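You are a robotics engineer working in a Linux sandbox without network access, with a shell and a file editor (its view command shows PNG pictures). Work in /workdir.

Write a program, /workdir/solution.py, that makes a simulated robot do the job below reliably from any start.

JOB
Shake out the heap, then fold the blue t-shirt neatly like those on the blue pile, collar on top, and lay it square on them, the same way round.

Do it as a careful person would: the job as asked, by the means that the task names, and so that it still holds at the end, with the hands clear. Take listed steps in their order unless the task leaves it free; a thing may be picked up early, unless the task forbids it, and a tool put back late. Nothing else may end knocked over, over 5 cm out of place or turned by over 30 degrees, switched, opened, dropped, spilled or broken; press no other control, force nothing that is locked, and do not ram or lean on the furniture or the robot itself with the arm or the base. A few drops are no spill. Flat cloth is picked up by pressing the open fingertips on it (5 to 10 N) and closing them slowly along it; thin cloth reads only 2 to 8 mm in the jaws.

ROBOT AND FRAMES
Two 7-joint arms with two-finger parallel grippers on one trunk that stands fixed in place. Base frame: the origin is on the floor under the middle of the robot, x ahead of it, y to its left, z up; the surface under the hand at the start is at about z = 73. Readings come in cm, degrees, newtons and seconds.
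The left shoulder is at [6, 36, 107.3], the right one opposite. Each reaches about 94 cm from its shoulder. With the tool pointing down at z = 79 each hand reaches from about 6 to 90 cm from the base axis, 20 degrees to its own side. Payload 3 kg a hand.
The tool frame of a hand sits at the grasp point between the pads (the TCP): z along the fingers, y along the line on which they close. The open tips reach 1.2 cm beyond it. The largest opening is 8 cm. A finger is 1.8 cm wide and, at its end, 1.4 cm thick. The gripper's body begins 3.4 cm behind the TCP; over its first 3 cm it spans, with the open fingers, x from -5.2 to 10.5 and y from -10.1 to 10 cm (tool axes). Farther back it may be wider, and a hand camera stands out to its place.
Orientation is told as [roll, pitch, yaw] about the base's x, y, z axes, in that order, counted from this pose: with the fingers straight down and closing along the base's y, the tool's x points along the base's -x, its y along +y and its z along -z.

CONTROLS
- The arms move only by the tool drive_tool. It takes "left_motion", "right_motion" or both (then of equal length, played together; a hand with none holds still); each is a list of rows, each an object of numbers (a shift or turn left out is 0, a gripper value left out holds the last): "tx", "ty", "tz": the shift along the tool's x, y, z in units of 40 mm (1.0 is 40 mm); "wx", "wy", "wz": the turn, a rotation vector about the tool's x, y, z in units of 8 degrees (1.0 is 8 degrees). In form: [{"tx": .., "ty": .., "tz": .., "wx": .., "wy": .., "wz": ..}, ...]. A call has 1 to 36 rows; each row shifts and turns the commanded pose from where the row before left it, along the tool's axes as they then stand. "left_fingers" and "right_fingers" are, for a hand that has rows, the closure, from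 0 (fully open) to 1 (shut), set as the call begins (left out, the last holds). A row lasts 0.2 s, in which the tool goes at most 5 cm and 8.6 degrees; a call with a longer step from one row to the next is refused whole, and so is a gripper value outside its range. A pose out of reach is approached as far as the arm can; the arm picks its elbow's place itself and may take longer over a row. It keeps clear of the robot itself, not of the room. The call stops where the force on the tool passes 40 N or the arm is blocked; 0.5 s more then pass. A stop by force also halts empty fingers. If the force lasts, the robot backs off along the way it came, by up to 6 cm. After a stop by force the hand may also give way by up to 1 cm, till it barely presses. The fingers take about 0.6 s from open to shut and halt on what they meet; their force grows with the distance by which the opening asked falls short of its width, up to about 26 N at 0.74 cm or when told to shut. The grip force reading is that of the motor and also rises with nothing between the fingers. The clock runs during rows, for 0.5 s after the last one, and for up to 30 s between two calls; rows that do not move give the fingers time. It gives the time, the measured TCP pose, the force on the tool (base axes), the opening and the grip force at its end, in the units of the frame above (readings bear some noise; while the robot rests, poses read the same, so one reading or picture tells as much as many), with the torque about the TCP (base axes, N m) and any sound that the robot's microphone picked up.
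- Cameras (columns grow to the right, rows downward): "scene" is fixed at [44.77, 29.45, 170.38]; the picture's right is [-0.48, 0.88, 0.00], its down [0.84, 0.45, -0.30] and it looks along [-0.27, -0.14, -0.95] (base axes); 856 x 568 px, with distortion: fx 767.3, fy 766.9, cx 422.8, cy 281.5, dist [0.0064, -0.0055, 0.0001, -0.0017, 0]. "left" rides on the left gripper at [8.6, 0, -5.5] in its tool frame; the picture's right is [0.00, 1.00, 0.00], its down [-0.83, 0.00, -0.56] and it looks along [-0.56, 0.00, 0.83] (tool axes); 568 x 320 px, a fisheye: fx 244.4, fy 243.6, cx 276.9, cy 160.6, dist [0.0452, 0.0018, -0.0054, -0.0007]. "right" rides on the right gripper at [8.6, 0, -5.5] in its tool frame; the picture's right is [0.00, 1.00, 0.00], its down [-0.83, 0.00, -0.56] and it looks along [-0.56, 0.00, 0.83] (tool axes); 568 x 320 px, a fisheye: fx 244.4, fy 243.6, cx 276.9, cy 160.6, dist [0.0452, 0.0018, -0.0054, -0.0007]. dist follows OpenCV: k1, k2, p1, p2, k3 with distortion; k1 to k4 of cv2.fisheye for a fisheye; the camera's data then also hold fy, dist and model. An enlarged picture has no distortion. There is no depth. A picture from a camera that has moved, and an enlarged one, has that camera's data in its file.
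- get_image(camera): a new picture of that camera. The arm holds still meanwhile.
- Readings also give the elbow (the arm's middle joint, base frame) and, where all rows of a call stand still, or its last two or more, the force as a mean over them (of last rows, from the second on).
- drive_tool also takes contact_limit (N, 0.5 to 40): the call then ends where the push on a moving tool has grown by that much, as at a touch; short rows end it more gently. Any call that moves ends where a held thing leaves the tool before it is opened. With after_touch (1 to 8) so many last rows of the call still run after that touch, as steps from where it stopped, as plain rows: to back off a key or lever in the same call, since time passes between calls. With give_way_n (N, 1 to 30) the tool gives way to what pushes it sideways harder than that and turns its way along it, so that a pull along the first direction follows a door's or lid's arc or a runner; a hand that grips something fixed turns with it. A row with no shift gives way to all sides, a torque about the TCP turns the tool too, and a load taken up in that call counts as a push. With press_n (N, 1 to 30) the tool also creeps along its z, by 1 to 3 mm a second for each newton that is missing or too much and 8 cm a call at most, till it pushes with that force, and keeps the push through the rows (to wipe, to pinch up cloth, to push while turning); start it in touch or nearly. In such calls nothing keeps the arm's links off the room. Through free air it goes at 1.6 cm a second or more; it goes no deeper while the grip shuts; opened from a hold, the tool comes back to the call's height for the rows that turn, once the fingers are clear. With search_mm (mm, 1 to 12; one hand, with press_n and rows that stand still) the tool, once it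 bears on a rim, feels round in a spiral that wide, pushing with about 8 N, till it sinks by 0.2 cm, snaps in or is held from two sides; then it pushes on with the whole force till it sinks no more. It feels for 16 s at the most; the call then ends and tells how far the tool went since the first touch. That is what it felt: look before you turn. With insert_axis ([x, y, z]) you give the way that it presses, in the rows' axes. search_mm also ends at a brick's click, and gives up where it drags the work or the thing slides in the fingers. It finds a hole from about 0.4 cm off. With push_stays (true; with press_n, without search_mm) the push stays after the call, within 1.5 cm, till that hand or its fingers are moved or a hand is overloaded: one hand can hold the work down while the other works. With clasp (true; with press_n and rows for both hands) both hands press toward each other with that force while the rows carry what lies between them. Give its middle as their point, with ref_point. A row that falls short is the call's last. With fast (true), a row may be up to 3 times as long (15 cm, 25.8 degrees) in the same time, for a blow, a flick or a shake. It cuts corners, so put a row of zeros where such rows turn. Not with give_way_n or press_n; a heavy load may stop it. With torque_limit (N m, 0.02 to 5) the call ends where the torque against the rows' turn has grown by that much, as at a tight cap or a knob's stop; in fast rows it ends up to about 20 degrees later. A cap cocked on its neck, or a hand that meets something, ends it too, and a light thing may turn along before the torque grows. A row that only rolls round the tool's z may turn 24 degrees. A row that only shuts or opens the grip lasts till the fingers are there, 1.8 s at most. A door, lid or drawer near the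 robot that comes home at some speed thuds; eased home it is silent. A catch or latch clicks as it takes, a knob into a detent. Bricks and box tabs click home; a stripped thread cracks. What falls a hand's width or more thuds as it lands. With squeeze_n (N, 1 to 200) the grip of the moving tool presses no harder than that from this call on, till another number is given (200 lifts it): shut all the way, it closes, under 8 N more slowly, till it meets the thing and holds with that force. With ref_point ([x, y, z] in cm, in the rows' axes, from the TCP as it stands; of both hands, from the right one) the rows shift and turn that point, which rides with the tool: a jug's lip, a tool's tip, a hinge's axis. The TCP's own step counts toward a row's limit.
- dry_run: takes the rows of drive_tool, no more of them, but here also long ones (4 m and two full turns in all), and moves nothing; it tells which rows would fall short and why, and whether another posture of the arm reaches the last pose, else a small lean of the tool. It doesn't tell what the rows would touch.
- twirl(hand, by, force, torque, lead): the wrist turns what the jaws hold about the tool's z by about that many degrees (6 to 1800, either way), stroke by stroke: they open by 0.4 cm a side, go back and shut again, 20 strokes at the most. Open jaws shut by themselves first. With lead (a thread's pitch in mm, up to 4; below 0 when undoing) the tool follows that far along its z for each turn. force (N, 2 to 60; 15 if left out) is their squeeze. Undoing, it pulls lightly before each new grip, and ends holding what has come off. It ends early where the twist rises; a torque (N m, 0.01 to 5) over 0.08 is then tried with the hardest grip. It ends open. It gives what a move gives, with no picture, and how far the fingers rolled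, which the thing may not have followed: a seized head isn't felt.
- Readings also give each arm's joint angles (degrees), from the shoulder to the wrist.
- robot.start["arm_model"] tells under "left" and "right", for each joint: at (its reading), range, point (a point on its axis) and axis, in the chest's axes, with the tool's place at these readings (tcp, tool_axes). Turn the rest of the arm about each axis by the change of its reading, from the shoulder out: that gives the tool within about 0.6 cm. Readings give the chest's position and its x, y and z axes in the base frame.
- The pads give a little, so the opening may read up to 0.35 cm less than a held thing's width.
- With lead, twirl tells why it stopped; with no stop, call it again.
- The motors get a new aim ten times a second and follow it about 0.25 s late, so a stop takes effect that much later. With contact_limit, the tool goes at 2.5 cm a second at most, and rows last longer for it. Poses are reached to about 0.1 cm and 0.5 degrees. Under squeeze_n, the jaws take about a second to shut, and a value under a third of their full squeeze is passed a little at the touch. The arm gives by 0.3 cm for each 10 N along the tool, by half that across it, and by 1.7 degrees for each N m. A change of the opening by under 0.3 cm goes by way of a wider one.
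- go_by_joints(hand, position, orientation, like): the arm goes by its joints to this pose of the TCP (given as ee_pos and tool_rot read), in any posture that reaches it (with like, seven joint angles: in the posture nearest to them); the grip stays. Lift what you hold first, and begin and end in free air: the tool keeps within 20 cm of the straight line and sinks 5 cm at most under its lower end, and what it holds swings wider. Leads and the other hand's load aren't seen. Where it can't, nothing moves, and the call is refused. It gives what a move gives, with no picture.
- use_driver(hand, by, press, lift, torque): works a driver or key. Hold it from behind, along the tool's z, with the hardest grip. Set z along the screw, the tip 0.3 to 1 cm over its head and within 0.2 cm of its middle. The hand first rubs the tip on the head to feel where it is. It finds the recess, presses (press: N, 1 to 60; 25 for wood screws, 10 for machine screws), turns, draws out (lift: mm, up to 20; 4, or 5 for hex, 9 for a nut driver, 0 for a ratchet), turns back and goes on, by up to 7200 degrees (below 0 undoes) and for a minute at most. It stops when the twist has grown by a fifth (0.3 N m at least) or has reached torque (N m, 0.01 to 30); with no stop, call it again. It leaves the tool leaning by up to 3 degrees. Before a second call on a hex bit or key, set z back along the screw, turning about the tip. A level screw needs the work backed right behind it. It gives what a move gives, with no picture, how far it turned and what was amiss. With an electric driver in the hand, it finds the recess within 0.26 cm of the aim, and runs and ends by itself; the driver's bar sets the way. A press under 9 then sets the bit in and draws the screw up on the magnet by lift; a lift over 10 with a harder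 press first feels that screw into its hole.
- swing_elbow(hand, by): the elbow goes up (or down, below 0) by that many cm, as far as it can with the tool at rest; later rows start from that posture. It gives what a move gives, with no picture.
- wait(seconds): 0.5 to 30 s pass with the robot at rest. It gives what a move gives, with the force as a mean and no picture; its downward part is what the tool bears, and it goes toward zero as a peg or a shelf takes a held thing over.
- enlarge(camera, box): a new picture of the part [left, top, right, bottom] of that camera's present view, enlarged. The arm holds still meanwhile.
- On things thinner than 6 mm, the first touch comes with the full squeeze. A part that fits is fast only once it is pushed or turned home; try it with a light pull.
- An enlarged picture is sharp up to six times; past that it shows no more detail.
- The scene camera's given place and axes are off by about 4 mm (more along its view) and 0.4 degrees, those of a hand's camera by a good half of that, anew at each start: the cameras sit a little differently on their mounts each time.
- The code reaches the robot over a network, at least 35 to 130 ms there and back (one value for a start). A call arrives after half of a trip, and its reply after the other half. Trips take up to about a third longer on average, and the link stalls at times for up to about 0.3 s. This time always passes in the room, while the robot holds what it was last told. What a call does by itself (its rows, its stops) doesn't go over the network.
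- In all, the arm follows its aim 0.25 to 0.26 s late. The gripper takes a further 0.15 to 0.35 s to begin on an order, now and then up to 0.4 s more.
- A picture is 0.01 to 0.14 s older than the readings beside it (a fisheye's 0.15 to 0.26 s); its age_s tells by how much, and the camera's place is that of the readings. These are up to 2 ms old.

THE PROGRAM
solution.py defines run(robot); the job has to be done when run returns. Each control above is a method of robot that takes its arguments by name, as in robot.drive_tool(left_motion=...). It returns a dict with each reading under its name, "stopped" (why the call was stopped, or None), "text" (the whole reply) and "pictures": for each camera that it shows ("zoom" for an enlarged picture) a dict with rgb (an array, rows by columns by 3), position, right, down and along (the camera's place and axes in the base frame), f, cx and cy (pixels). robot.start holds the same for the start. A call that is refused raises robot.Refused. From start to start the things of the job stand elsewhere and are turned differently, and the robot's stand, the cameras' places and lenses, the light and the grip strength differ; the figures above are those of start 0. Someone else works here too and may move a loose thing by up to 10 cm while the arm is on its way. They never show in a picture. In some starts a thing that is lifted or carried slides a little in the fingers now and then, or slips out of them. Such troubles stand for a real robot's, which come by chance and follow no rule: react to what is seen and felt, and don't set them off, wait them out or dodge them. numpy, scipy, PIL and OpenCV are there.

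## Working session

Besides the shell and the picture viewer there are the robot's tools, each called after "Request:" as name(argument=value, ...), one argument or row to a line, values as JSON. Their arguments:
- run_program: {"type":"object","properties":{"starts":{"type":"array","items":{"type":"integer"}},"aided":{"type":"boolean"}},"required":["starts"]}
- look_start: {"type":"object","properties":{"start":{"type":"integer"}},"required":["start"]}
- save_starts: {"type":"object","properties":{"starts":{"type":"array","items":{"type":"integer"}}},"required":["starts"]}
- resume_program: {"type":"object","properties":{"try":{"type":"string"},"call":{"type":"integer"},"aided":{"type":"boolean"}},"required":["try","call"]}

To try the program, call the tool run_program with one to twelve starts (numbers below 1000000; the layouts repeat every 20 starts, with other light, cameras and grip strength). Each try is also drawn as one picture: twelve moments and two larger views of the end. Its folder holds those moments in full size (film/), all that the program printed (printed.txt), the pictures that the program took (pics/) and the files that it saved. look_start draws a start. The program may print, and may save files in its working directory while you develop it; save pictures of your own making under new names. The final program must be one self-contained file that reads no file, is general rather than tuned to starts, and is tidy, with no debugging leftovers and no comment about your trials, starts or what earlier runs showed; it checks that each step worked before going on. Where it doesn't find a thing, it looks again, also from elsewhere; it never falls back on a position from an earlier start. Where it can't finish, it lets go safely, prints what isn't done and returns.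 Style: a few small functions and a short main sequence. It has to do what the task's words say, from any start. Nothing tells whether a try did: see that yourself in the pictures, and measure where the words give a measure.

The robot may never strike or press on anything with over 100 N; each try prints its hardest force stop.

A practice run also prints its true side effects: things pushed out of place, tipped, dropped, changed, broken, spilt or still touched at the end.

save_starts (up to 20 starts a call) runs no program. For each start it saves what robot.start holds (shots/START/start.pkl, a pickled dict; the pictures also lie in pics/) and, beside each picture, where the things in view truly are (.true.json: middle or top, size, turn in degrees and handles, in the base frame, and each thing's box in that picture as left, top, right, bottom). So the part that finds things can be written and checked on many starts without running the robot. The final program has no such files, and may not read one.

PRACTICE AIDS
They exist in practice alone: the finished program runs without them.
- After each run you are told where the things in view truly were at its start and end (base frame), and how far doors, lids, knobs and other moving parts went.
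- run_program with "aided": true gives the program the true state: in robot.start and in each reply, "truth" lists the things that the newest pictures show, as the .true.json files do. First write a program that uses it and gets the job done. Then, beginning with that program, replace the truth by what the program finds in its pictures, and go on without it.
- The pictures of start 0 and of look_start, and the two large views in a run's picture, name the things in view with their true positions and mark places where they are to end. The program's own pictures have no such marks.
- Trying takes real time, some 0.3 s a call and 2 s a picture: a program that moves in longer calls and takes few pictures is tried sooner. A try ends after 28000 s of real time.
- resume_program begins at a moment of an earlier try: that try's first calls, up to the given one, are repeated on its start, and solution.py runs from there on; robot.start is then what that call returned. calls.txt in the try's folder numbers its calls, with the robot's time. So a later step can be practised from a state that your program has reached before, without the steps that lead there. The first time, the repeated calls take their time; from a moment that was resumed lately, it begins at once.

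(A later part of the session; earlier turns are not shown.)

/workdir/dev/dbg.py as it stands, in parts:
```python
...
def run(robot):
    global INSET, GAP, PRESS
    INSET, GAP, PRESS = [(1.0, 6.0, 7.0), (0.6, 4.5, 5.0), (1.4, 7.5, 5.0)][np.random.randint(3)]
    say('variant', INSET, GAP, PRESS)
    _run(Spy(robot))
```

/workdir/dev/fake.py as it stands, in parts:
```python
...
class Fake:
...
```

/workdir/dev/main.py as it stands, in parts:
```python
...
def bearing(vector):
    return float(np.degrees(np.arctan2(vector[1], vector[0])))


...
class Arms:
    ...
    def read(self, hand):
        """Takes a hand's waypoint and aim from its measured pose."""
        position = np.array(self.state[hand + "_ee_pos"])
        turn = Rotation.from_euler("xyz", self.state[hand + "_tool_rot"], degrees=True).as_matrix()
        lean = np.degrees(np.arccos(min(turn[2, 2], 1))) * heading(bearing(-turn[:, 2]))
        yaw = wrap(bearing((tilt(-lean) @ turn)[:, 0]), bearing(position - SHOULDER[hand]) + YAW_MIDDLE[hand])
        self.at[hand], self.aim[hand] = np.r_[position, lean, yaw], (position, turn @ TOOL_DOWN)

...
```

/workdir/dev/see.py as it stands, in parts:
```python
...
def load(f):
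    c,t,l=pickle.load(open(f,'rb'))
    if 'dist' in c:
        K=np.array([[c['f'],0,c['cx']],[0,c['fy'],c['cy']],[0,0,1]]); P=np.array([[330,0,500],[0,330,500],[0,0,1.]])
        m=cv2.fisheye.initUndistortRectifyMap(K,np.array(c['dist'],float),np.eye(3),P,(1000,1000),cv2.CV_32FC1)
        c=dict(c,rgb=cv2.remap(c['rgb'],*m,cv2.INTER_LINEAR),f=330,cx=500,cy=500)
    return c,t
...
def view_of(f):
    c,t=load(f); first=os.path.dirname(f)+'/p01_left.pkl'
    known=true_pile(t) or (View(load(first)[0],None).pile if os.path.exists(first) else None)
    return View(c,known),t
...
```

```bash
cd /workdir; sed -n 305,345p dev/main.py; ls runs/025_start20 runs/023_start12 runs/022_start12
```

```text
        cells = np.clip(np.round((np.reshape(points, (-1, 2)) - GRID[0, 0]) / CELL), 0, np.array(layer.shape) - 1)
        return layer[tuple(cells.astype(int).T)].mean()

    def raised(self, points, z):
        """Where points seen on the table truly are if they lie at height z."""
        return self.eye[:2] + (points - self.eye[:2]) * (self.eye[2] - z) / (self.eye[2] - TABLE - 0.3)

    @staticmethod
    def find_prints(white):
        """Frames at the big star of each print that lies flat, pointing to the collar."""
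        labels, count = ndimage.label(white)
        stars, stripes = [], []
        for blob in (GRID[labels == k] for k in np.flatnonzero(np.bincount(labels.ravel())[1:] * CELL ** 2 > 6) + 1):
            spreads, axes = np.linalg.eigh(np.cov(blob.T))
            narrow, long = np.sqrt(12 * spreads)
            if narrow > 3.5 and long < 6.5:
                stars.append(blob.mean(0))
            elif narrow < 2.4 and 10.5 < long < 15.5:
                stripes.append((blob.mean(0), axes[:, 0]))
        return [Frame(star, bearing(across * ((star - middle) @ across)))
                for star, (middle, across) in product(stars, stripes)
                if 4.6 < abs((star - middle) @ across) <= length(star - middle) < 7]

    def find_pile(self, known):
        """The pile's frame at the middle of its fold; where cloth covers it, the one last seen."""
        folds = [Frame(self.raised(p.origin, PILE_TOP - 0.3) - FOLDED_STAR * p.ahead, p.angle) for p in self.prints]
        if known:
            folds = [f for f in folds if length(f.origin - known.origin) < 12 and abs(wrap(f.angle - known.angle)) < 40]
        return min(folds, key=lambda fold: fold.origin[1], default=known)

    def pile_outline(self):
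        def box(margin):
            return self.pile.point(*np.meshgrid([-margin, FOLDED_LENGTH + margin], np.array([-1, 1]) * (FOLDED_WIDTH / 2 + margin)))
        top = self.raised(box(0.4), 2 * TABLE - PILE_TOP)
        hull = cv2.convexHull(np.round((np.r_[box(1.6), top] - GRID[0, 0]) / CELL).reshape(-1, 2)[:, ::-1].astype(np.int32))
        return cv2.fillConvexPoly(np.zeros(GRID.shape[:2], np.uint8), hull, 1) > 0

    def corners(self):
        """Convex corners of the outline; sharp ones on smooth cloth are likely a single layer and score high."""
        contour = max(cv2.findContours(self.shirt.astype(np.uint8), cv2.RETR_EXTERNAL, cv2.CHAIN_APPROX_NONE)[0], key=len)
        outline = ndimage.gaussian_filter1d(GRID[contour[:, 0, 1], contour[:, 0, 0]], 1.5, axis=0, mode="wrap")
runs/022_start12:
calls.txt
film
film.png
log.txt
p01_left.pkl
p02_left.pkl
pics
printed.txt
solution.py

runs/023_start12:
calls.txt
film
film.png
log.txt
p01_left.pkl
p02_left.pkl
p03_right.pkl
p04_left.pkl
p05_left.pkl
p06_right.pkl
p07_left.pkl
p08_left.pkl
p09_right.pkl
p10_left.pkl
p11_left.pkl
p12_right.pkl
pics
printed.txt
solution.py

runs/025_start20:
calls.txt
film
film.png
log.txt
p01_left.pkl
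pics
printed.txt
solution.py
```

```bash
cd /workdir; cat dev/main.py dev/dbg.py > solution.py; cat > dev/smoke.py <<'E'
import sys,os,pickle,glob; sys.path.insert(0,'/workdir/dev'); sys.path.insert(0,'/workdir')
import numpy as np
from fake import Fake
import see
import solution as S
os.makedirs('/tmp/smoke',exist_ok=True)
def pin(f):
    c,t=see.load('/workdir/'+f); o='/tmp/smoke/in_'+f.replace('/','_'); pickle.dump((c,t,{}),open(o,'wb')); return o
pics=[pin(f) for f in sys.argv[1:]]
os.chdir('/tmp/smoke')
if os.path.exists('log.txt'): os.remove('log.txt')
S.STEPS=len(pics)
S.run(Fake(pics,'/workdir/shots/12/start.pkl'))
print(open('log.txt').read())
E
python dev/smoke.py runs/025_start20/p01_left.pkl runs/022_start12/p01_left.pkl runs/022_start12/p02_left.pkl runs/023_start12/p04_left.pkl runs/023_start12/p07_left.pkl 2>&1 | cut -c1-220 | tail -120
```

```text
variant 0.6 4.5 5.0
#1 [look] 0r 3s |r [52.0,-18.0,100.0] [0,0,75] F[0.1,-0.1,-0.6] w8.0 
#2 [look] 0r 6s |l [53.4,32.0,124.5] [0,24,0] F[0.1,0.3,-0.3] w8.0 
#3 [look] 0r 6.8s |l [53.4,32.0,124.5] [0,24,0] F[0.1,0.3,-0.3] w8.0 |r [52.0,-18.0,100.0] [0,0,75] F[0.1,-0.1,-0.6] w8.0 
#4 [look] PIC 1 6.8s 0.18 84.1
>> spread 
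>> shake_out 
>> pinch {'l': [35.2, 36.2, -42.6]}
#6 [pinch<shake_out] 0r 10.0s |l [35.2,36.2,74.8] [0,0,-43] F[0.1,0.3,-0.3] w4.0 
#7 [pinch<shake_out] 0r 11.2s |l [35.2,36.2,74.8] [0,0,-43] F[0.1,0.3,-0.3] w4.0 
#8 [pinch<shake_out] 0r 12.4s |l [35.2,36.2,74.8] [0,0,-43] F[0.1,0.3,-0.3] w0.4 
<< pinched {'l': 0.4}
#9 [shake_out<spread] 0r 15.6s |l [46.0,30.0,127.0] [0,0,-38] F[0.1,0.3,-0.3] w0.4 
#10 [shake<shake_out] 0r 17.8s |l [46.0,30.0,127.0] [0,0,-38] F[0.1,0.3,-0.3] w0.4 
#11 [shake_out<spread] 0r 23.0s |l [61.0,57.0,76.0] [0,0,-38] F[0.1,0.3,-0.3] w0.4 
#12 [release<shake_out] 0r 23.8s |l [61.0,57.0,76.0] [0,0,-38] F[0.1,0.3,-0.3] w2.2 
#13 [release<shake_out] 0r 24.6s |l [61.0,57.0,76.0] [0,0,-38] F[0.1,0.3,-0.3] w2.2 
#14 [release<shake_out] 0r 26.0s |l [61.0,57.0,91.0] [0,0,-38] F[0.1,0.3,-0.3] w2.2 
#15 [look] 0r 29.0s |l [53.4,32.0,124.5] [0,24,0] F[0.1,0.3,-0.3] w2.2 
#16 [look] 0r 29.8s |l [53.4,32.0,124.5] [0,24,0] F[0.1,0.3,-0.3] w8.0 |r [52.0,-18.0,100.0] [0,0,75] F[0.1,-0.1,-0.6] w8.0 
#17 [look] PIC 2 29.8s 0.9 75.5
>> spread 
>> lift_by 
>> pinch {'l': [67.9, 44.5, -107.4], 'r': [59.9, 19.1, 72.6]}
#19 [pinch<lift_by] 0r 33.8s |l [67.9,44.5,74.8] [0,0,-107] F[0.1,0.3,-0.3] w4.0 |r [59.9,19.1,74.8] [0,0,73] F[0.1,-0.1,-0.6] w4.0 
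#20 [pinch<lift_by] 0r 35.0s |l [67.9,44.5,74.8] [0,0,-107] F[0.1,0.3,-0.3] w4.0 |r [59.9,19.1,74.8] [0,0,73] F[0.1,-0.1,-0.6] w4.0 
#21 [pinch<lift_by] 0r 36.2s |l [67.9,44.5,74.8] [0,0,-107] F[0.1,0.3,-0.3] w0.4 |r [59.9,19.1,74.8] [0,0,73] F[0.1,-0.1,-0.6] w0.4 
<< pinched {'l': 0.4, 'r': 0.4}
#22 [lift_by<spread] 0r 39.0s |l [53.4,49.2,121.0] [0,0,-96] F[0.1,0.3,-0.3] w0.4 |r [50.6,22.8,121.0] [-4,-6,84] F[0.1,-0.1,-0.6] w0.4 
#23 [lift_by<spread] 0r 42.0s |l [54.0,55.1,121.0] [0,0,-96] F[0.1,0.3,-0.3] w0.4 |r [50.0,16.9,121.0] [0,0,84] F[0.1,-0.1,-0.6] w0.4 
#24 [lift_by<spread] 0r 42.8s |l [54.0,54.6,121.0] [0,0,-96] F[0.1,0.3,-0.3] w0.4 |r [50.0,17.4,121.0] [0,0,84] F[0.1,-0.1,-0.6] w0.4 
<< span 37.4
#25 [shake<spread] 0r 45.0s |l [54.0,54.6,121.0] [0,0,-96] F[0.1,0.3,-0.3] w0.4 |r [50.0,17.4,121.0] [0,0,84] F[0.1,-0.1,-0.6] w0.4 
#26 [spread] 0r 46.4s |l [72.7,54.3,119.0] [0,0,-96] F[0.1,0.3,-0.3] w0.4 |r [68.8,17.1,119.0] [-18,-18,87] F[0.1,-0.1,-0.6] w0.4 
#27 [spread] 0r 50.4s |l [32.9,58.5,75.4] [0,0,-96] F[0.1,0.3,-0.3] w0.4 |r [29.0,21.3,75.4] [0,0,84] F[0.1,-0.1,-0.6] w0.4 
#28 [release<spread] 0r 51.2s |l [32.9,58.5,75.4] [0,0,-96] F[0.1,0.3,-0.3] w2.2 |r [29.0,21.3,75.4] [0,0,84] F[0.1,-0.1,-0.6] w2.2 
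#29 [release<spread] 0r 52.0s |l [30.9,58.7,75.4] [0,0,-96] F[0.1,0.3,-0.3] w2.2 |r [27.0,21.5,75.4] [0,0,84] F[0.1,-0.1,-0.6] w2.2 
#30 [release<spread] 0r 53.4s |l [30.9,58.7,90.4] [0,0,-96] F[0.1,0.3,-0.3] w2.2 |r [27.0,21.5,90.4] [0,0,84] F[0.1,-0.1,-0.6] w2.2 
#31 [look] 0r 56.4s |r [52.0,-18.0,100.0] [0,0,75] F[0.1,-0.1,-0.6] w2.2 
#32 [look] 0r 59.4s |l [53.4,32.0,124.5] [0,24,0] F[0.1,0.3,-0.3] w2.2 
#33 [look] 0r 60.2s |l [53.4,32.0,124.5] [0,24,0] F[0.1,0.3,-0.3] w8.0 |r [52.0,-18.0,100.0] [0,0,75] F[0.1,-0.1,-0.6] w8.0 
#34 [look] PIC 3 60.2s 0.89 76.3
>> tuck -1
>> pinch {'l': [62.0, 26.6, -7.3], 'r': [24.7, 31.4, 172.7]}
#36 [pinch<tuck] 0r 64.0s |l [62.0,26.6,74.8] [0,0,-7] F[0.1,0.3,-0.3] w4.0 |r [24.7,31.4,74.8] [0,0,173] F[0.1,-0.1,-0.6] w4.0 
#37 [pinch<tuck] 0r 65.2s |l [62.0,26.6,74.8] [0,0,-7] F[0.1,0.3,-0.3] w4.0 |r [24.7,31.4,74.8] [0,0,173] F[0.1,-0.1,-0.6] w4.0 
#38 [pinch<tuck] 0r 66.4s |l [62.0,26.6,74.8] [0,0,-7] F[0.1,0.3,-0.3] w0.4 |r [24.7,31.4,74.8] [0,0,173] F[0.1,-0.1,-0.6] w0.4 
<< pinched {'l': 0.4, 'r': 0.4}
#39 [tuck] 0r 68.0s |l [67.6,32.3,88.5] [20,0,-2] F[0.1,0.3,-0.3] w0.4 |r [29.3,33.7,88.5] [-20,0,178] F[0.1,-0.1,-0.6] w0.4 
#40 [tuck] 0r 70.2s |l [67.1,17.8,75.7] [0,0,-2] F[0.1,0.3,-0.3] w0.4 |r [28.8,19.2,75.7] [0,0,178] F[0.1,-0.1,-0.6] w0.4 
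#41 [release<tuck] 0r 71.0s |l [67.1,17.8,75.7] [0,0,-2] F[0.1,0.3,-0.3] w2.2 |r [28.8,19.2,75.7] [0,0,178] F[0.1,-0.1,-0.6] w2.2 
#42 [release<tuck] 0r 72.0s |l [67.0,14.8,75.7] [0,0,-2] F[0.1,0.3,-0.3] w2.2 |r [28.7,16.2,75.7] [0,0,178] F[0.1,-0.1,-0.6] w2.2 
#43 [release<tuck] 0r 73.4s |l [67.0,14.8,90.7] [0,0,-2] F[0.1,0.3,-0.3] w2.2 |r [28.7,16.2,90.7] [0,0,178] F[0.1,-0.1,-0.6] w2.2 
#44 [look] 0r 76.4s |r [52.0,-18.0,100.0] [0,0,75] F[0.1,-0.1,-0.6] w2.2 
#45 [look] 0r 79.4s |l [53.4,32.0,124.5] [0,24,0] F[0.1,0.3,-0.3] w2.2 
#46 [look] 0r 80.2s |l [53.4,32.0,124.5] [0,24,0] F[0.1,0.3,-0.3] w8.0 |r [52.0,-18.0,100.0] [0,0,75] F[0.1,-0.1,-0.6] w8.0 
#47 [look] PIC 4 80.2s 0.74 75.3
>> tuck 1
>> pinch {'l': [63.8, 34.2, -4.8], 'r': [25.8, 37.4, 175.2]}
#49 [pinch<tuck] 0r 84.2s |l [63.8,34.2,74.8] [0,0,-5] F[0.1,0.3,-0.3] w4.0 |r [25.8,37.4,74.8] [0,0,175] F[0.1,-0.1,-0.6] w4.0 
#50 [pinch<tuck] 0r 85.4s |l [63.8,34.2,74.8] [0,0,-5] F[0.1,0.3,-0.3] w4.0 |r [25.8,37.4,74.8] [0,0,175] F[0.1,-0.1,-0.6] w4.0 
#51 [pinch<tuck] 0r 86.6s |l [63.8,34.2,74.8] [0,0,-5] F[0.1,0.3,-0.3] w0.4 |r [25.8,37.4,74.8] [0,0,175] F[0.1,-0.1,-0.6] w0.4 
<< pinched {'l': 0.4, 'r': 0.4}
#52 [tuck] 0r 88.4s |l [63.1,20.3,88.5] [-20,0,-5] F[0.1,0.3,-0.3] w0.4 |r [24.2,23.5,88.5] [20,0,175] F[0.1,-0.1,-0.6] w0.4 
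#53 [tuck] 0r 90.6s |l [64.3,34.7,75.7] [0,0,-5] F[0.1,0.3,-0.3] w0.4 |r [25.4,38.0,75.7] [0,0,175] F[0.1,-0.1,-0.6] w0.4 
#54 [release<tuck] 0r 91.4s |l [64.3,34.7,75.7] [0,0,-5] F[0.1,0.3,-0.3] w2.2 |r [25.4,38.0,75.7] [0,0,175] F[0.1,-0.1,-0.6] w2.2 
#55 [release<tuck] 0r 92.2s |l [64.5,37.7,75.7] [0,0,-5] F[0.1,0.3,-0.3] w2.2 |r [25.7,41.0,75.7] [-3,0,175] F[0.1,-0.1,-0.6] w2.2 
#56 [release<tuck] 0r 93.6s |l [64.5,37.7,90.7] [0,0,-5] F[0.1,0.3,-0.3] w2.2 |r [25.7,41.0,90.7] [0,0,175] F[0.1,-0.1,-0.6] w2.2 
#57 [look] 0r 96.6s |r [52.0,-18.0,100.0] [0,0,75] F[0.1,-0.1,-0.6] w2.2 
#58 [look] 0r 99.6s |l [53.4,32.0,124.5] [0,24,0] F[0.1,0.3,-0.3] w2.2 
#59 [look] 0r 100.4s |l [53.4,32.0,124.5] [0,24,0] F[0.1,0.3,-0.3] w8.0 |r [52.0,-18.0,100.0] [0,0,75] F[0.1,-0.1,-0.6] w8.0 
#60 [look] PIC 5 100.4s 0.54 75.7
>> stack 
>> pinch {'l': [45.7, 36.8, -93.2], 'r': [44.7, 19.2, 86.8]}
#62 [pinch<stack] 0r 104.0s |l [45.7,36.8,75.1] [0,0,-93] F[0.1,0.3,-0.3] w4.5 |r [44.7,19.2,75.1] [0,0,87] F[0.1,-0.1,-0.6] w4.5 
#63 [pinch<stack] 0r 105.2s |l [45.7,36.8,75.1] [0,0,-93] F[0.1,0.3,-0.3] w4.5 |r [44.7,19.2,75.1] [0,0,87] F[0.1,-0.1,-0.6] w4.5 
#64 [pinch<stack] 0r 106.4s |l [45.7,36.8,75.1] [0,0,-93] F[0.1,0.3,-0.3] w0.4 |r [44.7,19.2,75.1] [0,0,87] F[0.1,-0.1,-0.6] w0.4 
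<< pinched {'l': 0.4, 'r': 0.4}
#65 [stack] 0r 109.6s |l [61.2,11.3,99.2] [0,0,-87] F[0.1,0.3,-0.3] w0.4 |r [62.2,-6.3,99.2] [0,0,93] F[0.1,-0.1,-0.6] w0.4 
#66 [stack] 0r 112.4s |l [40.2,10.1,79.4] [28,0,-87] F[0.1,0.3,-0.3] w0.4 |r [41.2,-7.5,79.4] [-28,0,93] F[0.1,-0.1,-0.6] w0.4 
#67 [release<stack] 0r 113.2s |l [40.2,10.1,79.4] [28,0,-87] F[0.1,0.3,-0.3] w2.2 |r [41.2,-7.5,79.4] [-28,0,93] F[0.1,-0.1,-0.6] w2.2 
#68 [release<stack] 0r 114.2s |l [36.2,9.9,79.4] [28,0,-87] F[0.1,0.3,-0.3] w2.2 |r [37.2,-7.7,79.4] [-28,0,93] F[0.1,-0.1,-0.6] w2.2 
#69 [release<stack] 0r 115.6s |l [36.2,9.9,94.4] [28,0,-87] F[0.1,0.3,-0.3] w2.2 |r [37.2,-7.7,94.4] [-28,0,93] F[0.1,-0.1,-0.6] w2.2 
#70 [look] 0r 118.6s |r [52.0,-18.0,100.0] [0,0,75] F[0.1,-0.1,-0.6] w2.2 
#71 [look] 0r 121.6s |l [53.4,8.0,124.5] [0,24,0] F[0.1,0.3,-0.3] w2.2 
#72 [look] 0r 122.4s |l [53.4,8.0,124.5] [0,24,0] F[0.1,0.3,-0.3] w8.0 |r [52.0,-18.0,100.0] [0,0,75] F[0.1,-0.1,-0.6] w8.0 
#73 [look] PIC 6 122.4s 0.54 75.7
```

```bash
cd /workdir; cat > /tmp/c.py <<'E'
import sys; sys.path.insert(0,'dev')
from see import *
for f in ['runs/022_start12/p02_left.pkl','runs/023_start12/p01_left.pkl','runs/023_start12/p04_left.pkl','runs/023_start12/p07_left.pkl']:
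    v,t=view_of(f); s=[x for x in t if x['name']=='blue t-shirt'][0]
    H,h,S,s2=[np.array(p[:2]) for p in s['own_corners']]
    print(f, v.front.angle, bearing((S+s2)/2-(H+h)/2), bearing(np.array(s['neck'][:2])-(H+h)/2), bearing(np.array(s['neck'][:2])-v.front.origin))
print(s)
print([x for x in t if x['name'].startswith('folded')])
E
python /tmp/c.py
```

```text
runs/022_start12/p02_left.pkl -6.698693797994033 -11.450449125501978 -5.731945600925953 -0.010413627567310332
runs/023_start12/p01_left.pkl -6.648925968291426 -11.450449125501978 -5.731945600925953 -0.14020999906917625
runs/023_start12/p04_left.pkl -5.8527220677714356 -1.7489460445542309 -12.229615757557871 0.1659719016886549
runs/023_start12/p07_left.pkl -5.515489180686107 -2.544804379813093 -2.1441303890605004 -0.3170766876899157
{'name': 'blue t-shirt', 'centre': [46.9, 28.6, 73.7], 'corners': [[24.2, 21.0, 74.3], [64.2, 18.2, 73.8], [66.9, 35.9, 74.1], [24.3, 39.4, 74.3]], 'top_z': 75.7, 'own_corners': [[24.8, 34.0, 73.2], [24.6, 25.7, 73.1], [55.3, 29.3, 73.8], [57.1, 27.6, 73.8]], 'lies_open': 0.54, 'neck': [66.1, 28.3, 73.2]}
[{'name': 'folded blue t-shirt', 'centre': [50.6, 1.2, 76.1], 'size': [18.9, 22.9, 2.1], 'yaw': -88.0, 'tilt': 0, 'foot_top_z': [75.1, 77.2]}, {'name': 'folded blue t-shirt', 'centre': [51.6, 1.7, 74.0], 'size': [18.9, 22.9, 2.1], 'yaw': -90.0, 'tilt': 0, 'foot_top_z': [72.8, 75.2]}]
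```

Request:
run_program(
  starts=[40,41,42,43,44,45,46,47,48,49,50,51],
  aided=true,
)

```text
start 40: the program ran to its end; ended at 387 s after 201 calls; force stops 2, the hardest at 40 N; side effects: none; picture: runs/026_start40/film.png
truly, at the start (base frame, cm): blue t-shirt middle [35.0, 26.0, 76.5], its own corners (two of the hem, then the upper outer ends) [[34.3, 21.8, 73.1], [32.3, 26.9, 73.2], [34.3, 37.0, 73.2], [40.7, 22.2, 73.1]], the middle of its top edge [34.8, 28.0, 79.5], 18% lying open; folded blue t-shirt middle [45.0, -0.4, 76.1], turned -70.0 degrees; folded blue t-shirt middle [45.8, 0.6, 74.0], turned -73.0 degrees; brass hasp pin middle [48.1, 67.0, 73.9], turned -90.0 degrees
truly, at the end (base frame, cm): blue t-shirt middle [47.1, 27.2, 74.3], its own corners (two of the hem, then the upper outer ends) [[58.0, 36.8, 73.2], [61.4, 46.6, 73.2], [50.9, 28.3, 73.1], [35.1, 15.0, 73.1]], the middle of its top edge [41.4, 11.5, 73.2], 40% lying open; folded blue t-shirt middle [45.0, -0.4, 76.1], turned -71.0 degrees; folded blue t-shirt middle [45.9, 0.5, 74.0], turned -73.0 degrees
truly, parts that move: cedar case lid turns from 0 (shut) to 100 (open) degrees: 100 at the start, 100 to 100 on the way, 100 at the end
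setback: a move was cut short
setback: the shirt did not come taut
setback: a move was cut short
setback: a move was cut short

start 41: the program ran to its end; ended at 287 s after 158 calls; force stops 1, the hardest at 40 N; side effects: none; picture: runs/026_start41/film.png
truly, at the start (base frame, cm): blue t-shirt middle [35.0, 28.1, 76.5], its own corners (two of the hem, then the upper outer ends) [[35.7, 32.2, 73.1], [37.6, 27.1, 73.2], [35.7, 17.0, 73.2], [29.2, 31.8, 73.1]], the middle of its top edge [35.2, 26.0, 79.5], 18% lying open; folded blue t-shirt middle [47.2, 5.3, 76.1], turned -93.0 degrees; folded blue t-shirt middle [48.2, 5.3, 74.0], turned -96.0 degrees; brass hasp pin middle [48.1, 67.0, 73.9], turned -90.0 degrees; cedar flag case middle [46.0, 81.8, 75.5], turned -90.0 degrees
truly, at the end (base frame, cm): blue t-shirt middle [50.1, 30.5, 75.1], its own corners (two of the hem, then the upper outer ends) [[56.1, 44.6, 73.1], [40.9, 22.8, 73.1], [35.5, 11.9, 76.7], [65.4, 46.1, 73.2]], the middle of its top edge [54.4, 25.6, 73.6], 31% lying open; folded blue t-shirt middle [47.2, 5.3, 76.1], turned -93.0 degrees; folded blue t-shirt middle [48.2, 5.3, 74.0], turned -96.0 degrees
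truly, parts that move: cedar case lid turns from 0 (shut) to 100 (open) degrees: 100 at the start, 100 to 100 on the way, 100 at the end
setback: a pinch missed
setback: a pinch missed
setback: a pinch missed
setback: the shirt slipped out
setback: a pinch missed
setback: the shirt slipped out
setback: a pinch missed
setback: a move was cut short

start 42: the program ran to its end; ended at 230 s after 138 calls; force stops 0; side effects: none; picture: runs/026_start42/film.png
truly, at the start (base frame, cm): blue t-shirt middle [35.0, 28.0, 76.5], its own corners (two of the hem, then the upper outer ends) [[35.7, 32.2, 73.1], [37.7, 27.1, 73.2], [35.7, 17.0, 73.2], [29.3, 31.8, 73.1]], the middle of its top edge [35.2, 26.0, 79.5], 18% lying open; folded blue t-shirt middle [48.4, 3.7, 76.1], turned -99.0 degrees; folded blue t-shirt middle [49.4, 3.4, 74.0], turned -102.0 degrees; brass hasp pin middle [48.1, 67.0, 73.9], turned -90.0 degrees; cedar flag case middle [46.0, 81.8, 75.5], turned -90.0 degrees
truly, at the end (base frame, cm): blue t-shirt middle [41.5, 39.1, 74.0], its own corners (two of the hem, then the upper outer ends) [[33.5, 18.7, 73.3], [33.9, 36.0, 75.9], [60.4, 55.2, 74.4], [29.1, 34.8, 73.1]], the middle of its top edge [39.7, 48.1, 74.1], 42% lying open; folded blue t-shirt middle [48.4, 3.7, 76.1], turned -99.0 degrees; folded blue t-shirt middle [49.4, 3.4, 74.0], turned -102.0 degrees
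truly, parts that move: cedar case lid turns from 0 (shut) to 100 (open) degrees: 100 at the start, 100 to 100 on the way, 100 at the end
setback: a pinch missed
setback: a pinch missed
setback: a pinch missed
setback: a pinch missed
setback: a pinch missed
setback: a pinch missed
setback: a pinch missed
setback: a pinch missed
setback: a pinch missed
setback: a pinch missed
setback: a pinch missed

start 43: the program ran to its end; ended at 357 s after 185 calls; force stops 0; side effects: none; picture: runs/026_start43/film.png
truly, at the start (base frame, cm): blue t-shirt middle [35.0, 26.0, 76.5], its own corners (two of the hem, then the upper outer ends) [[34.3, 21.8, 73.1], [32.3, 26.9, 73.2], [34.3, 37.0, 73.2], [40.7, 22.2, 73.1]], the middle of its top edge [34.8, 28.0, 79.5], 18% lying open; brass hasp pin middle [48.1, 67.0, 73.9], turned -90.0 degrees; folded blue t-shirt middle [46.9, -1.6, 76.1], turned -88.0 degrees; folded blue t-shirt middle [47.9, -1.2, 74.0], turned -91.0 degrees; cedar flag case middle [46.0, 81.8, 75.5], turned -90.0 degrees
truly, at the end (base frame, cm): blue t-shirt middle [38.1, 40.4, 73.7], its own corners (two of the hem, then the upper outer ends) [[55.7, 49.0, 73.2], [40.8, 54.0, 75.1], [47.1, 44.2, 74.8], [42.1, 19.0, 73.4]], the middle of its top edge [29.8, 24.8, 74.6], 58% lying open; folded blue t-shirt middle [46.9, -1.6, 76.1], turned -88.0 degrees; folded blue t-shirt middle [47.9, -1.2, 74.0], turned -91.0 degrees
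truly, parts that move: cedar case lid turns from 0 (shut) to 100 (open) degrees: 100 at the start, 100 to 100 on the way, 100 at the end
setback: a pinch missed
setback: a pinch missed
setback: a move was cut short

start 44: the program ran to its end; ended at 380 s after 192 calls; force stops 0; side effects: none; picture: runs/026_start44/film.png
truly, at the start (base frame, cm): blue t-shirt middle [35.0, 26.0, 76.5], its own corners (two of the hem, then the upper outer ends) [[34.3, 21.8, 73.1], [32.3, 26.9, 73.2], [34.3, 37.0, 73.2], [40.7, 22.2, 73.1]], the middle of its top edge [34.8, 28.0, 79.5], 18% lying open; folded blue t-shirt middle [54.0, -2.8, 76.1], turned -88.0 degrees; brass hasp pin middle [48.1, 67.0, 73.9], turned -90.0 degrees; folded blue t-shirt middle [55.0, -2.3, 74.0], turned -91.0 degrees
truly, at the end (base frame, cm): blue t-shirt middle [47.8, 36.1, 73.7], its own corners (two of the hem, then the upper outer ends) [[71.1, 40.1, 74.2], [56.3, 13.9, 74.0], [29.3, 19.2, 73.2], [54.2, 60.7, 74.0]], the middle of its top edge [48.4, 36.2, 73.6], 68% lying open; folded blue t-shirt middle [54.0, -2.8, 76.1], turned -88.0 degrees; folded blue t-shirt middle [55.0, -2.3, 74.0], turned -91.0 degrees
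truly, parts that move: cedar case lid turns from 0 (shut) to 100 (open) degrees: 100 at the start, 100 to 100 on the way, 100 at the end
setback: a move was cut short
setback: a move was cut short

start 45: the program ran to its end; ended at 351 s after 173 calls; force stops 0; side effects: none; picture: runs/026_start45/film.png
truly, at the start (base frame, cm): blue t-shirt middle [34.6, 25.3, 76.3], its own corners (two of the hem, then the upper outer ends) [[42.6, 26.2, 73.1], [35.5, 25.1, 73.1], [29.8, 35.2, 73.1], [40.2, 18.1, 73.1]], the middle of its top edge [26.1, 27.7, 73.5], 20% lying open; brass hasp pin middle [48.1, 67.0, 73.9], turned -90.0 degrees; folded blue t-shirt middle [43.6, -0.3, 76.1], turned -70.0 degrees; folded blue t-shirt middle [44.5, 0.6, 74.0], turned -73.0 degrees; cedar flag case middle [46.0, 81.8, 75.5], turned -90.0 degrees
truly, at the end (base frame, cm): blue t-shirt middle [49.9, 28.5, 73.5], its own corners (two of the hem, then the upper outer ends) [[28.0, 41.3, 73.4], [28.6, 22.2, 73.1], [61.4, 29.7, 73.1], [59.4, 48.6, 73.7]], the middle of its top edge [69.4, 25.4, 73.2], 77% lying open; folded blue t-shirt middle [43.6, -0.4, 76.1], turned -70.0 degrees; folded blue t-shirt middle [44.5, 0.6, 74.0], turned -73.0 degrees
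truly, parts that move: cedar case lid turns from 0 (shut) to 100 (open) degrees: 100 at the start, 100 to 100 on the way, 100 at the end
setback: a pinch missed
setback: the shirt did not come taut
setback: a move was cut short
setback: a pinch missed

start 46: the program ran to its end; ended at 385 s after 204 calls; force stops 1, the hardest at 46 N; side effects: none; picture: runs/026_start46/film.png
truly, at the start (base frame, cm): blue t-shirt middle [35.0, 26.0, 76.5], its own corners (two of the hem, then the upper outer ends) [[34.3, 21.8, 73.1], [32.3, 26.9, 73.2], [34.3, 37.0, 73.2], [40.7, 22.2, 73.1]], the middle of its top edge [34.8, 28.0, 79.5], 18% lying open; folded blue t-shirt middle [52.0, -1.6, 76.1], turned -64.0 degrees; folded blue t-shirt middle [52.7, -1.0, 74.0], turned -67.0 degrees; brass hasp pin middle [48.1, 67.0, 73.9], turned -90.0 degrees
truly, at the end (base frame, cm): blue t-shirt middle [49.3, 34.4, 74.6], its own corners (two of the hem, then the upper outer ends) [[49.8, 21.8, 73.2], [51.2, 48.6, 73.3], [52.5, 57.8, 73.6], [49.3, 10.0, 74.0]], the middle of its top edge [57.8, 33.2, 73.2], 36% lying open; folded blue t-shirt middle [52.0, -1.6, 76.1], turned -64.0 degrees; folded blue t-shirt middle [52.7, -1.0, 74.0], turned -67.0 degrees
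truly, parts that move: cedar case lid turns from 0 (shut) to 100 (open) degrees: 100 at the start, 100 to 100 on the way, 100 at the end
setback: the shirt did not come taut
setback: a move was cut short
setback: a move was cut short
setback: the shirt did not come taut
setback: the shirt did not come taut

start 47: the program ran to its end; ended at 339 s after 182 calls; force stops 0; side effects: none; picture: runs/026_start47/film.png
truly, at the start (base frame, cm): blue t-shirt middle [34.6, 25.3, 76.3], its own corners (two of the hem, then the upper outer ends) [[42.6, 26.2, 73.1], [35.5, 25.1, 73.1], [29.8, 35.2, 73.1], [40.2, 18.1, 73.1]], the middle of its top edge [26.1, 27.7, 73.5], 20% lying open; brass hasp pin middle [48.1, 67.0, 73.9], turned -90.0 degrees; folded blue t-shirt middle [41.2, 0.3, 76.1], turned -102.0 degrees; folded blue t-shirt middle [42.2, 0.1, 74.0], turned -104.0 degrees; cedar flag case middle [46.0, 81.8, 75.5], turned -90.0 degrees
truly, at the end (base frame, cm): blue t-shirt middle [50.6, 36.8, 74.7], its own corners (two of the hem, then the upper outer ends) [[48.4, 10.1, 74.0], [46.5, 32.7, 73.3], [51.0, 62.3, 74.8], [49.9, 26.2, 73.1]], the middle of its top edge [50.6, 49.5, 73.1], 29% lying open; folded blue t-shirt middle [40.9, -0.4, 76.1], turned -103.0 degrees; folded blue t-shirt middle [42.2, 0.0, 74.0], turned -104.0 degrees
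truly, parts that move: cedar case lid turns from 0 (shut) to 100 (open) degrees: 100 at the start, 100 to 100 on the way, 100 at the end
setback: a pinch missed
setback: a pinch missed
setback: the shirt did not come taut
setback: the shirt did not come taut
setback: the shirt did not come taut

start 48: the program ran to its end; ended at 361 s after 185 calls; force stops 1, the hardest at 42 N; side effects: none; picture: runs/026_start48/film.png
truly, at the start (base frame, cm): blue t-shirt middle [35.0, 28.0, 76.5], its own corners (two of the hem, then the upper outer ends) [[35.7, 32.2, 73.1], [37.7, 27.1, 73.2], [35.7, 17.0, 73.2], [29.3, 31.8, 73.1]], the middle of its top edge [35.2, 26.0, 79.5], 18% lying open; folded blue t-shirt middle [42.3, 2.3, 76.1], turned -75.0 degrees; folded blue t-shirt middle [43.3, 3.5, 74.0], turned -77.0 degrees; brass hasp pin middle [48.1, 67.0, 73.9], turned -90.0 degrees; blue star banner middle [82.9, 24.8, 75.1], its own corners [[81.7, 33.5, 73.1], [74.0, 24.7, 73.9], [91.1, 19.5, 73.1], [81.6, 32.8, 74.2]], 25% lying open
truly, at the end (base frame, cm): blue t-shirt middle [48.9, 37.9, 74.3], its own corners (two of the hem, then the upper outer ends) [[31.5, 21.6, 73.2], [39.6, 33.6, 73.8], [55.2, 58.2, 73.8], [42.5, 29.0, 73.1]], the middle of its top edge [55.9, 48.7, 73.2], 37% lying open; folded blue t-shirt middle [42.3, 2.3, 76.1], turned -75.0 degrees; folded blue t-shirt middle [43.3, 3.5, 74.0], turned -77.0 degrees
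truly, parts that move: cedar case lid turns from 0 (shut) to 100 (open) degrees: 100 at the start, 100 to 100 on the way, 100 at the end
setback: a pinch missed
setback: a move was cut short
setback: the shirt did not come taut
setback: a move was cut short

start 49: the program ran to its end; ended at 396 s after 200 calls; force stops 1, the hardest at 40 N; side effects: none; picture: runs/026_start49/film.png
truly, at the start (base frame, cm): blue t-shirt middle [35.0, 28.1, 76.5], its own corners (two of the hem, then the upper outer ends) [[35.7, 32.2, 73.1], [37.6, 27.1, 73.2], [35.7, 17.0, 73.2], [29.2, 31.9, 73.1]], the middle of its top edge [35.2, 26.0, 79.5], 18% lying open; folded blue t-shirt middle [45.6, 2.1, 76.1], turned -71.0 degrees; brass hasp pin middle [48.1, 67.0, 73.9], turned -90.0 degrees; folded blue t-shirt middle [46.5, 3.1, 74.0], turned -74.0 degrees
truly, at the end (base frame, cm): blue t-shirt middle [52.8, 36.0, 73.9], its own corners (two of the hem, then the upper outer ends) [[45.7, 34.6, 73.2], [35.1, 20.9, 74.0], [61.5, 14.8, 73.8], [58.5, 61.7, 73.8]], the middle of its top edge [69.3, 39.5, 73.4], 69% lying open; folded blue t-shirt middle [45.4, 1.7, 76.1], turned -72.0 degrees; folded blue t-shirt middle [46.2, 2.8, 74.0], turned -74.0 degrees
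truly, parts that move: cedar case lid turns from 0 (shut) to 100 (open) degrees: 100 at the start, 100 to 100 on the way, 100 at the end
setback: a move was cut short
setback: the shirt did not come taut

start 50: the program ran to its end; ended at 349 s after 181 calls; force stops 1, the hardest at 40 N; side effects: none; picture: runs/026_start50/film.png
truly, at the start (base frame, cm): blue t-shirt middle [34.6, 25.4, 76.3], its own corners (two of the hem, then the upper outer ends) [[42.6, 26.2, 73.1], [35.4, 25.1, 73.1], [29.8, 35.2, 73.1], [40.2, 18.1, 73.1]], the middle of its top edge [26.1, 27.7, 73.5], 20% lying open; folded blue t-shirt middle [45.8, 2.1, 76.1], turned -85.0 degrees; folded blue t-shirt middle [47.0, 2.8, 74.0], turned -88.0 degrees; brass hasp pin middle [48.1, 67.0, 73.9], turned -90.0 degrees; cedar flag case middle [46.0, 81.8, 75.5], turned -90.0 degrees
truly, at the end (base frame, cm): blue t-shirt middle [42.2, 36.1, 73.8], its own corners (two of the hem, then the upper outer ends) [[54.6, 53.3, 73.2], [64.9, 31.1, 73.2], [42.5, 19.7, 73.8], [30.4, 51.1, 74.1]], the middle of its top edge [28.6, 27.5, 75.9], 75% lying open; folded blue t-shirt middle [45.8, 2.0, 76.1], turned -85.0 degrees; folded blue t-shirt middle [47.0, 2.8, 74.0], turned -88.0 degrees
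truly, parts that move: cedar case lid turns from 0 (shut) to 100 (open) degrees: 100 at the start, 100 to 100 on the way, 100 at the end
setback: a pinch missed
setback: a pinch missed
setback: the shirt did not come taut
setback: the shirt did not come taut
setback: a move was cut short

start 51: the program ran to its end; ended at 346 s after 178 calls; force stops 0; side effects: none; picture: runs/026_start51/film.png
truly, at the start (base frame, cm): blue t-shirt middle [34.6, 25.3, 76.3], its own corners (two of the hem, then the upper outer ends) [[42.6, 26.2, 73.1], [35.5, 25.1, 73.1], [29.8, 35.2, 73.1], [40.2, 18.1, 73.1]], the middle of its top edge [26.1, 27.7, 73.5], 20% lying open; folded blue t-shirt middle [46.5, -3.7, 76.1], turned -97.0 degrees; folded blue t-shirt middle [47.5, -4.0, 74.0], turned -99.0 degrees; brass hasp pin middle [48.1, 67.0, 73.9], turned -90.0 degrees; cedar flag case middle [46.0, 81.8, 75.5], turned -90.0 degrees
truly, at the end (base frame, cm): blue t-shirt middle [51.4, 27.9, 73.8], its own corners (two of the hem, then the upper outer ends) [[28.9, 32.1, 73.2], [30.3, 22.1, 73.2], [62.9, 26.5, 73.1], [61.4, 27.6, 73.5]], the middle of its top edge [69.9, 30.6, 73.2], 60% lying open; folded blue t-shirt middle [46.5, -3.7, 76.1], turned -97.0 degrees; folded blue t-shirt middle [47.5, -4.0, 74.0], turned -99.0 degrees
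truly, parts that move: cedar case lid turns from 0 (shut) to 100 (open) degrees: 100 at the start, 100 to 100 on the way, 100 at the end
setback: a pinch missed
setback: the shirt did not come taut
setback: the shirt did not come taut
setback: a move was cut short
setback: a pinch missed
```

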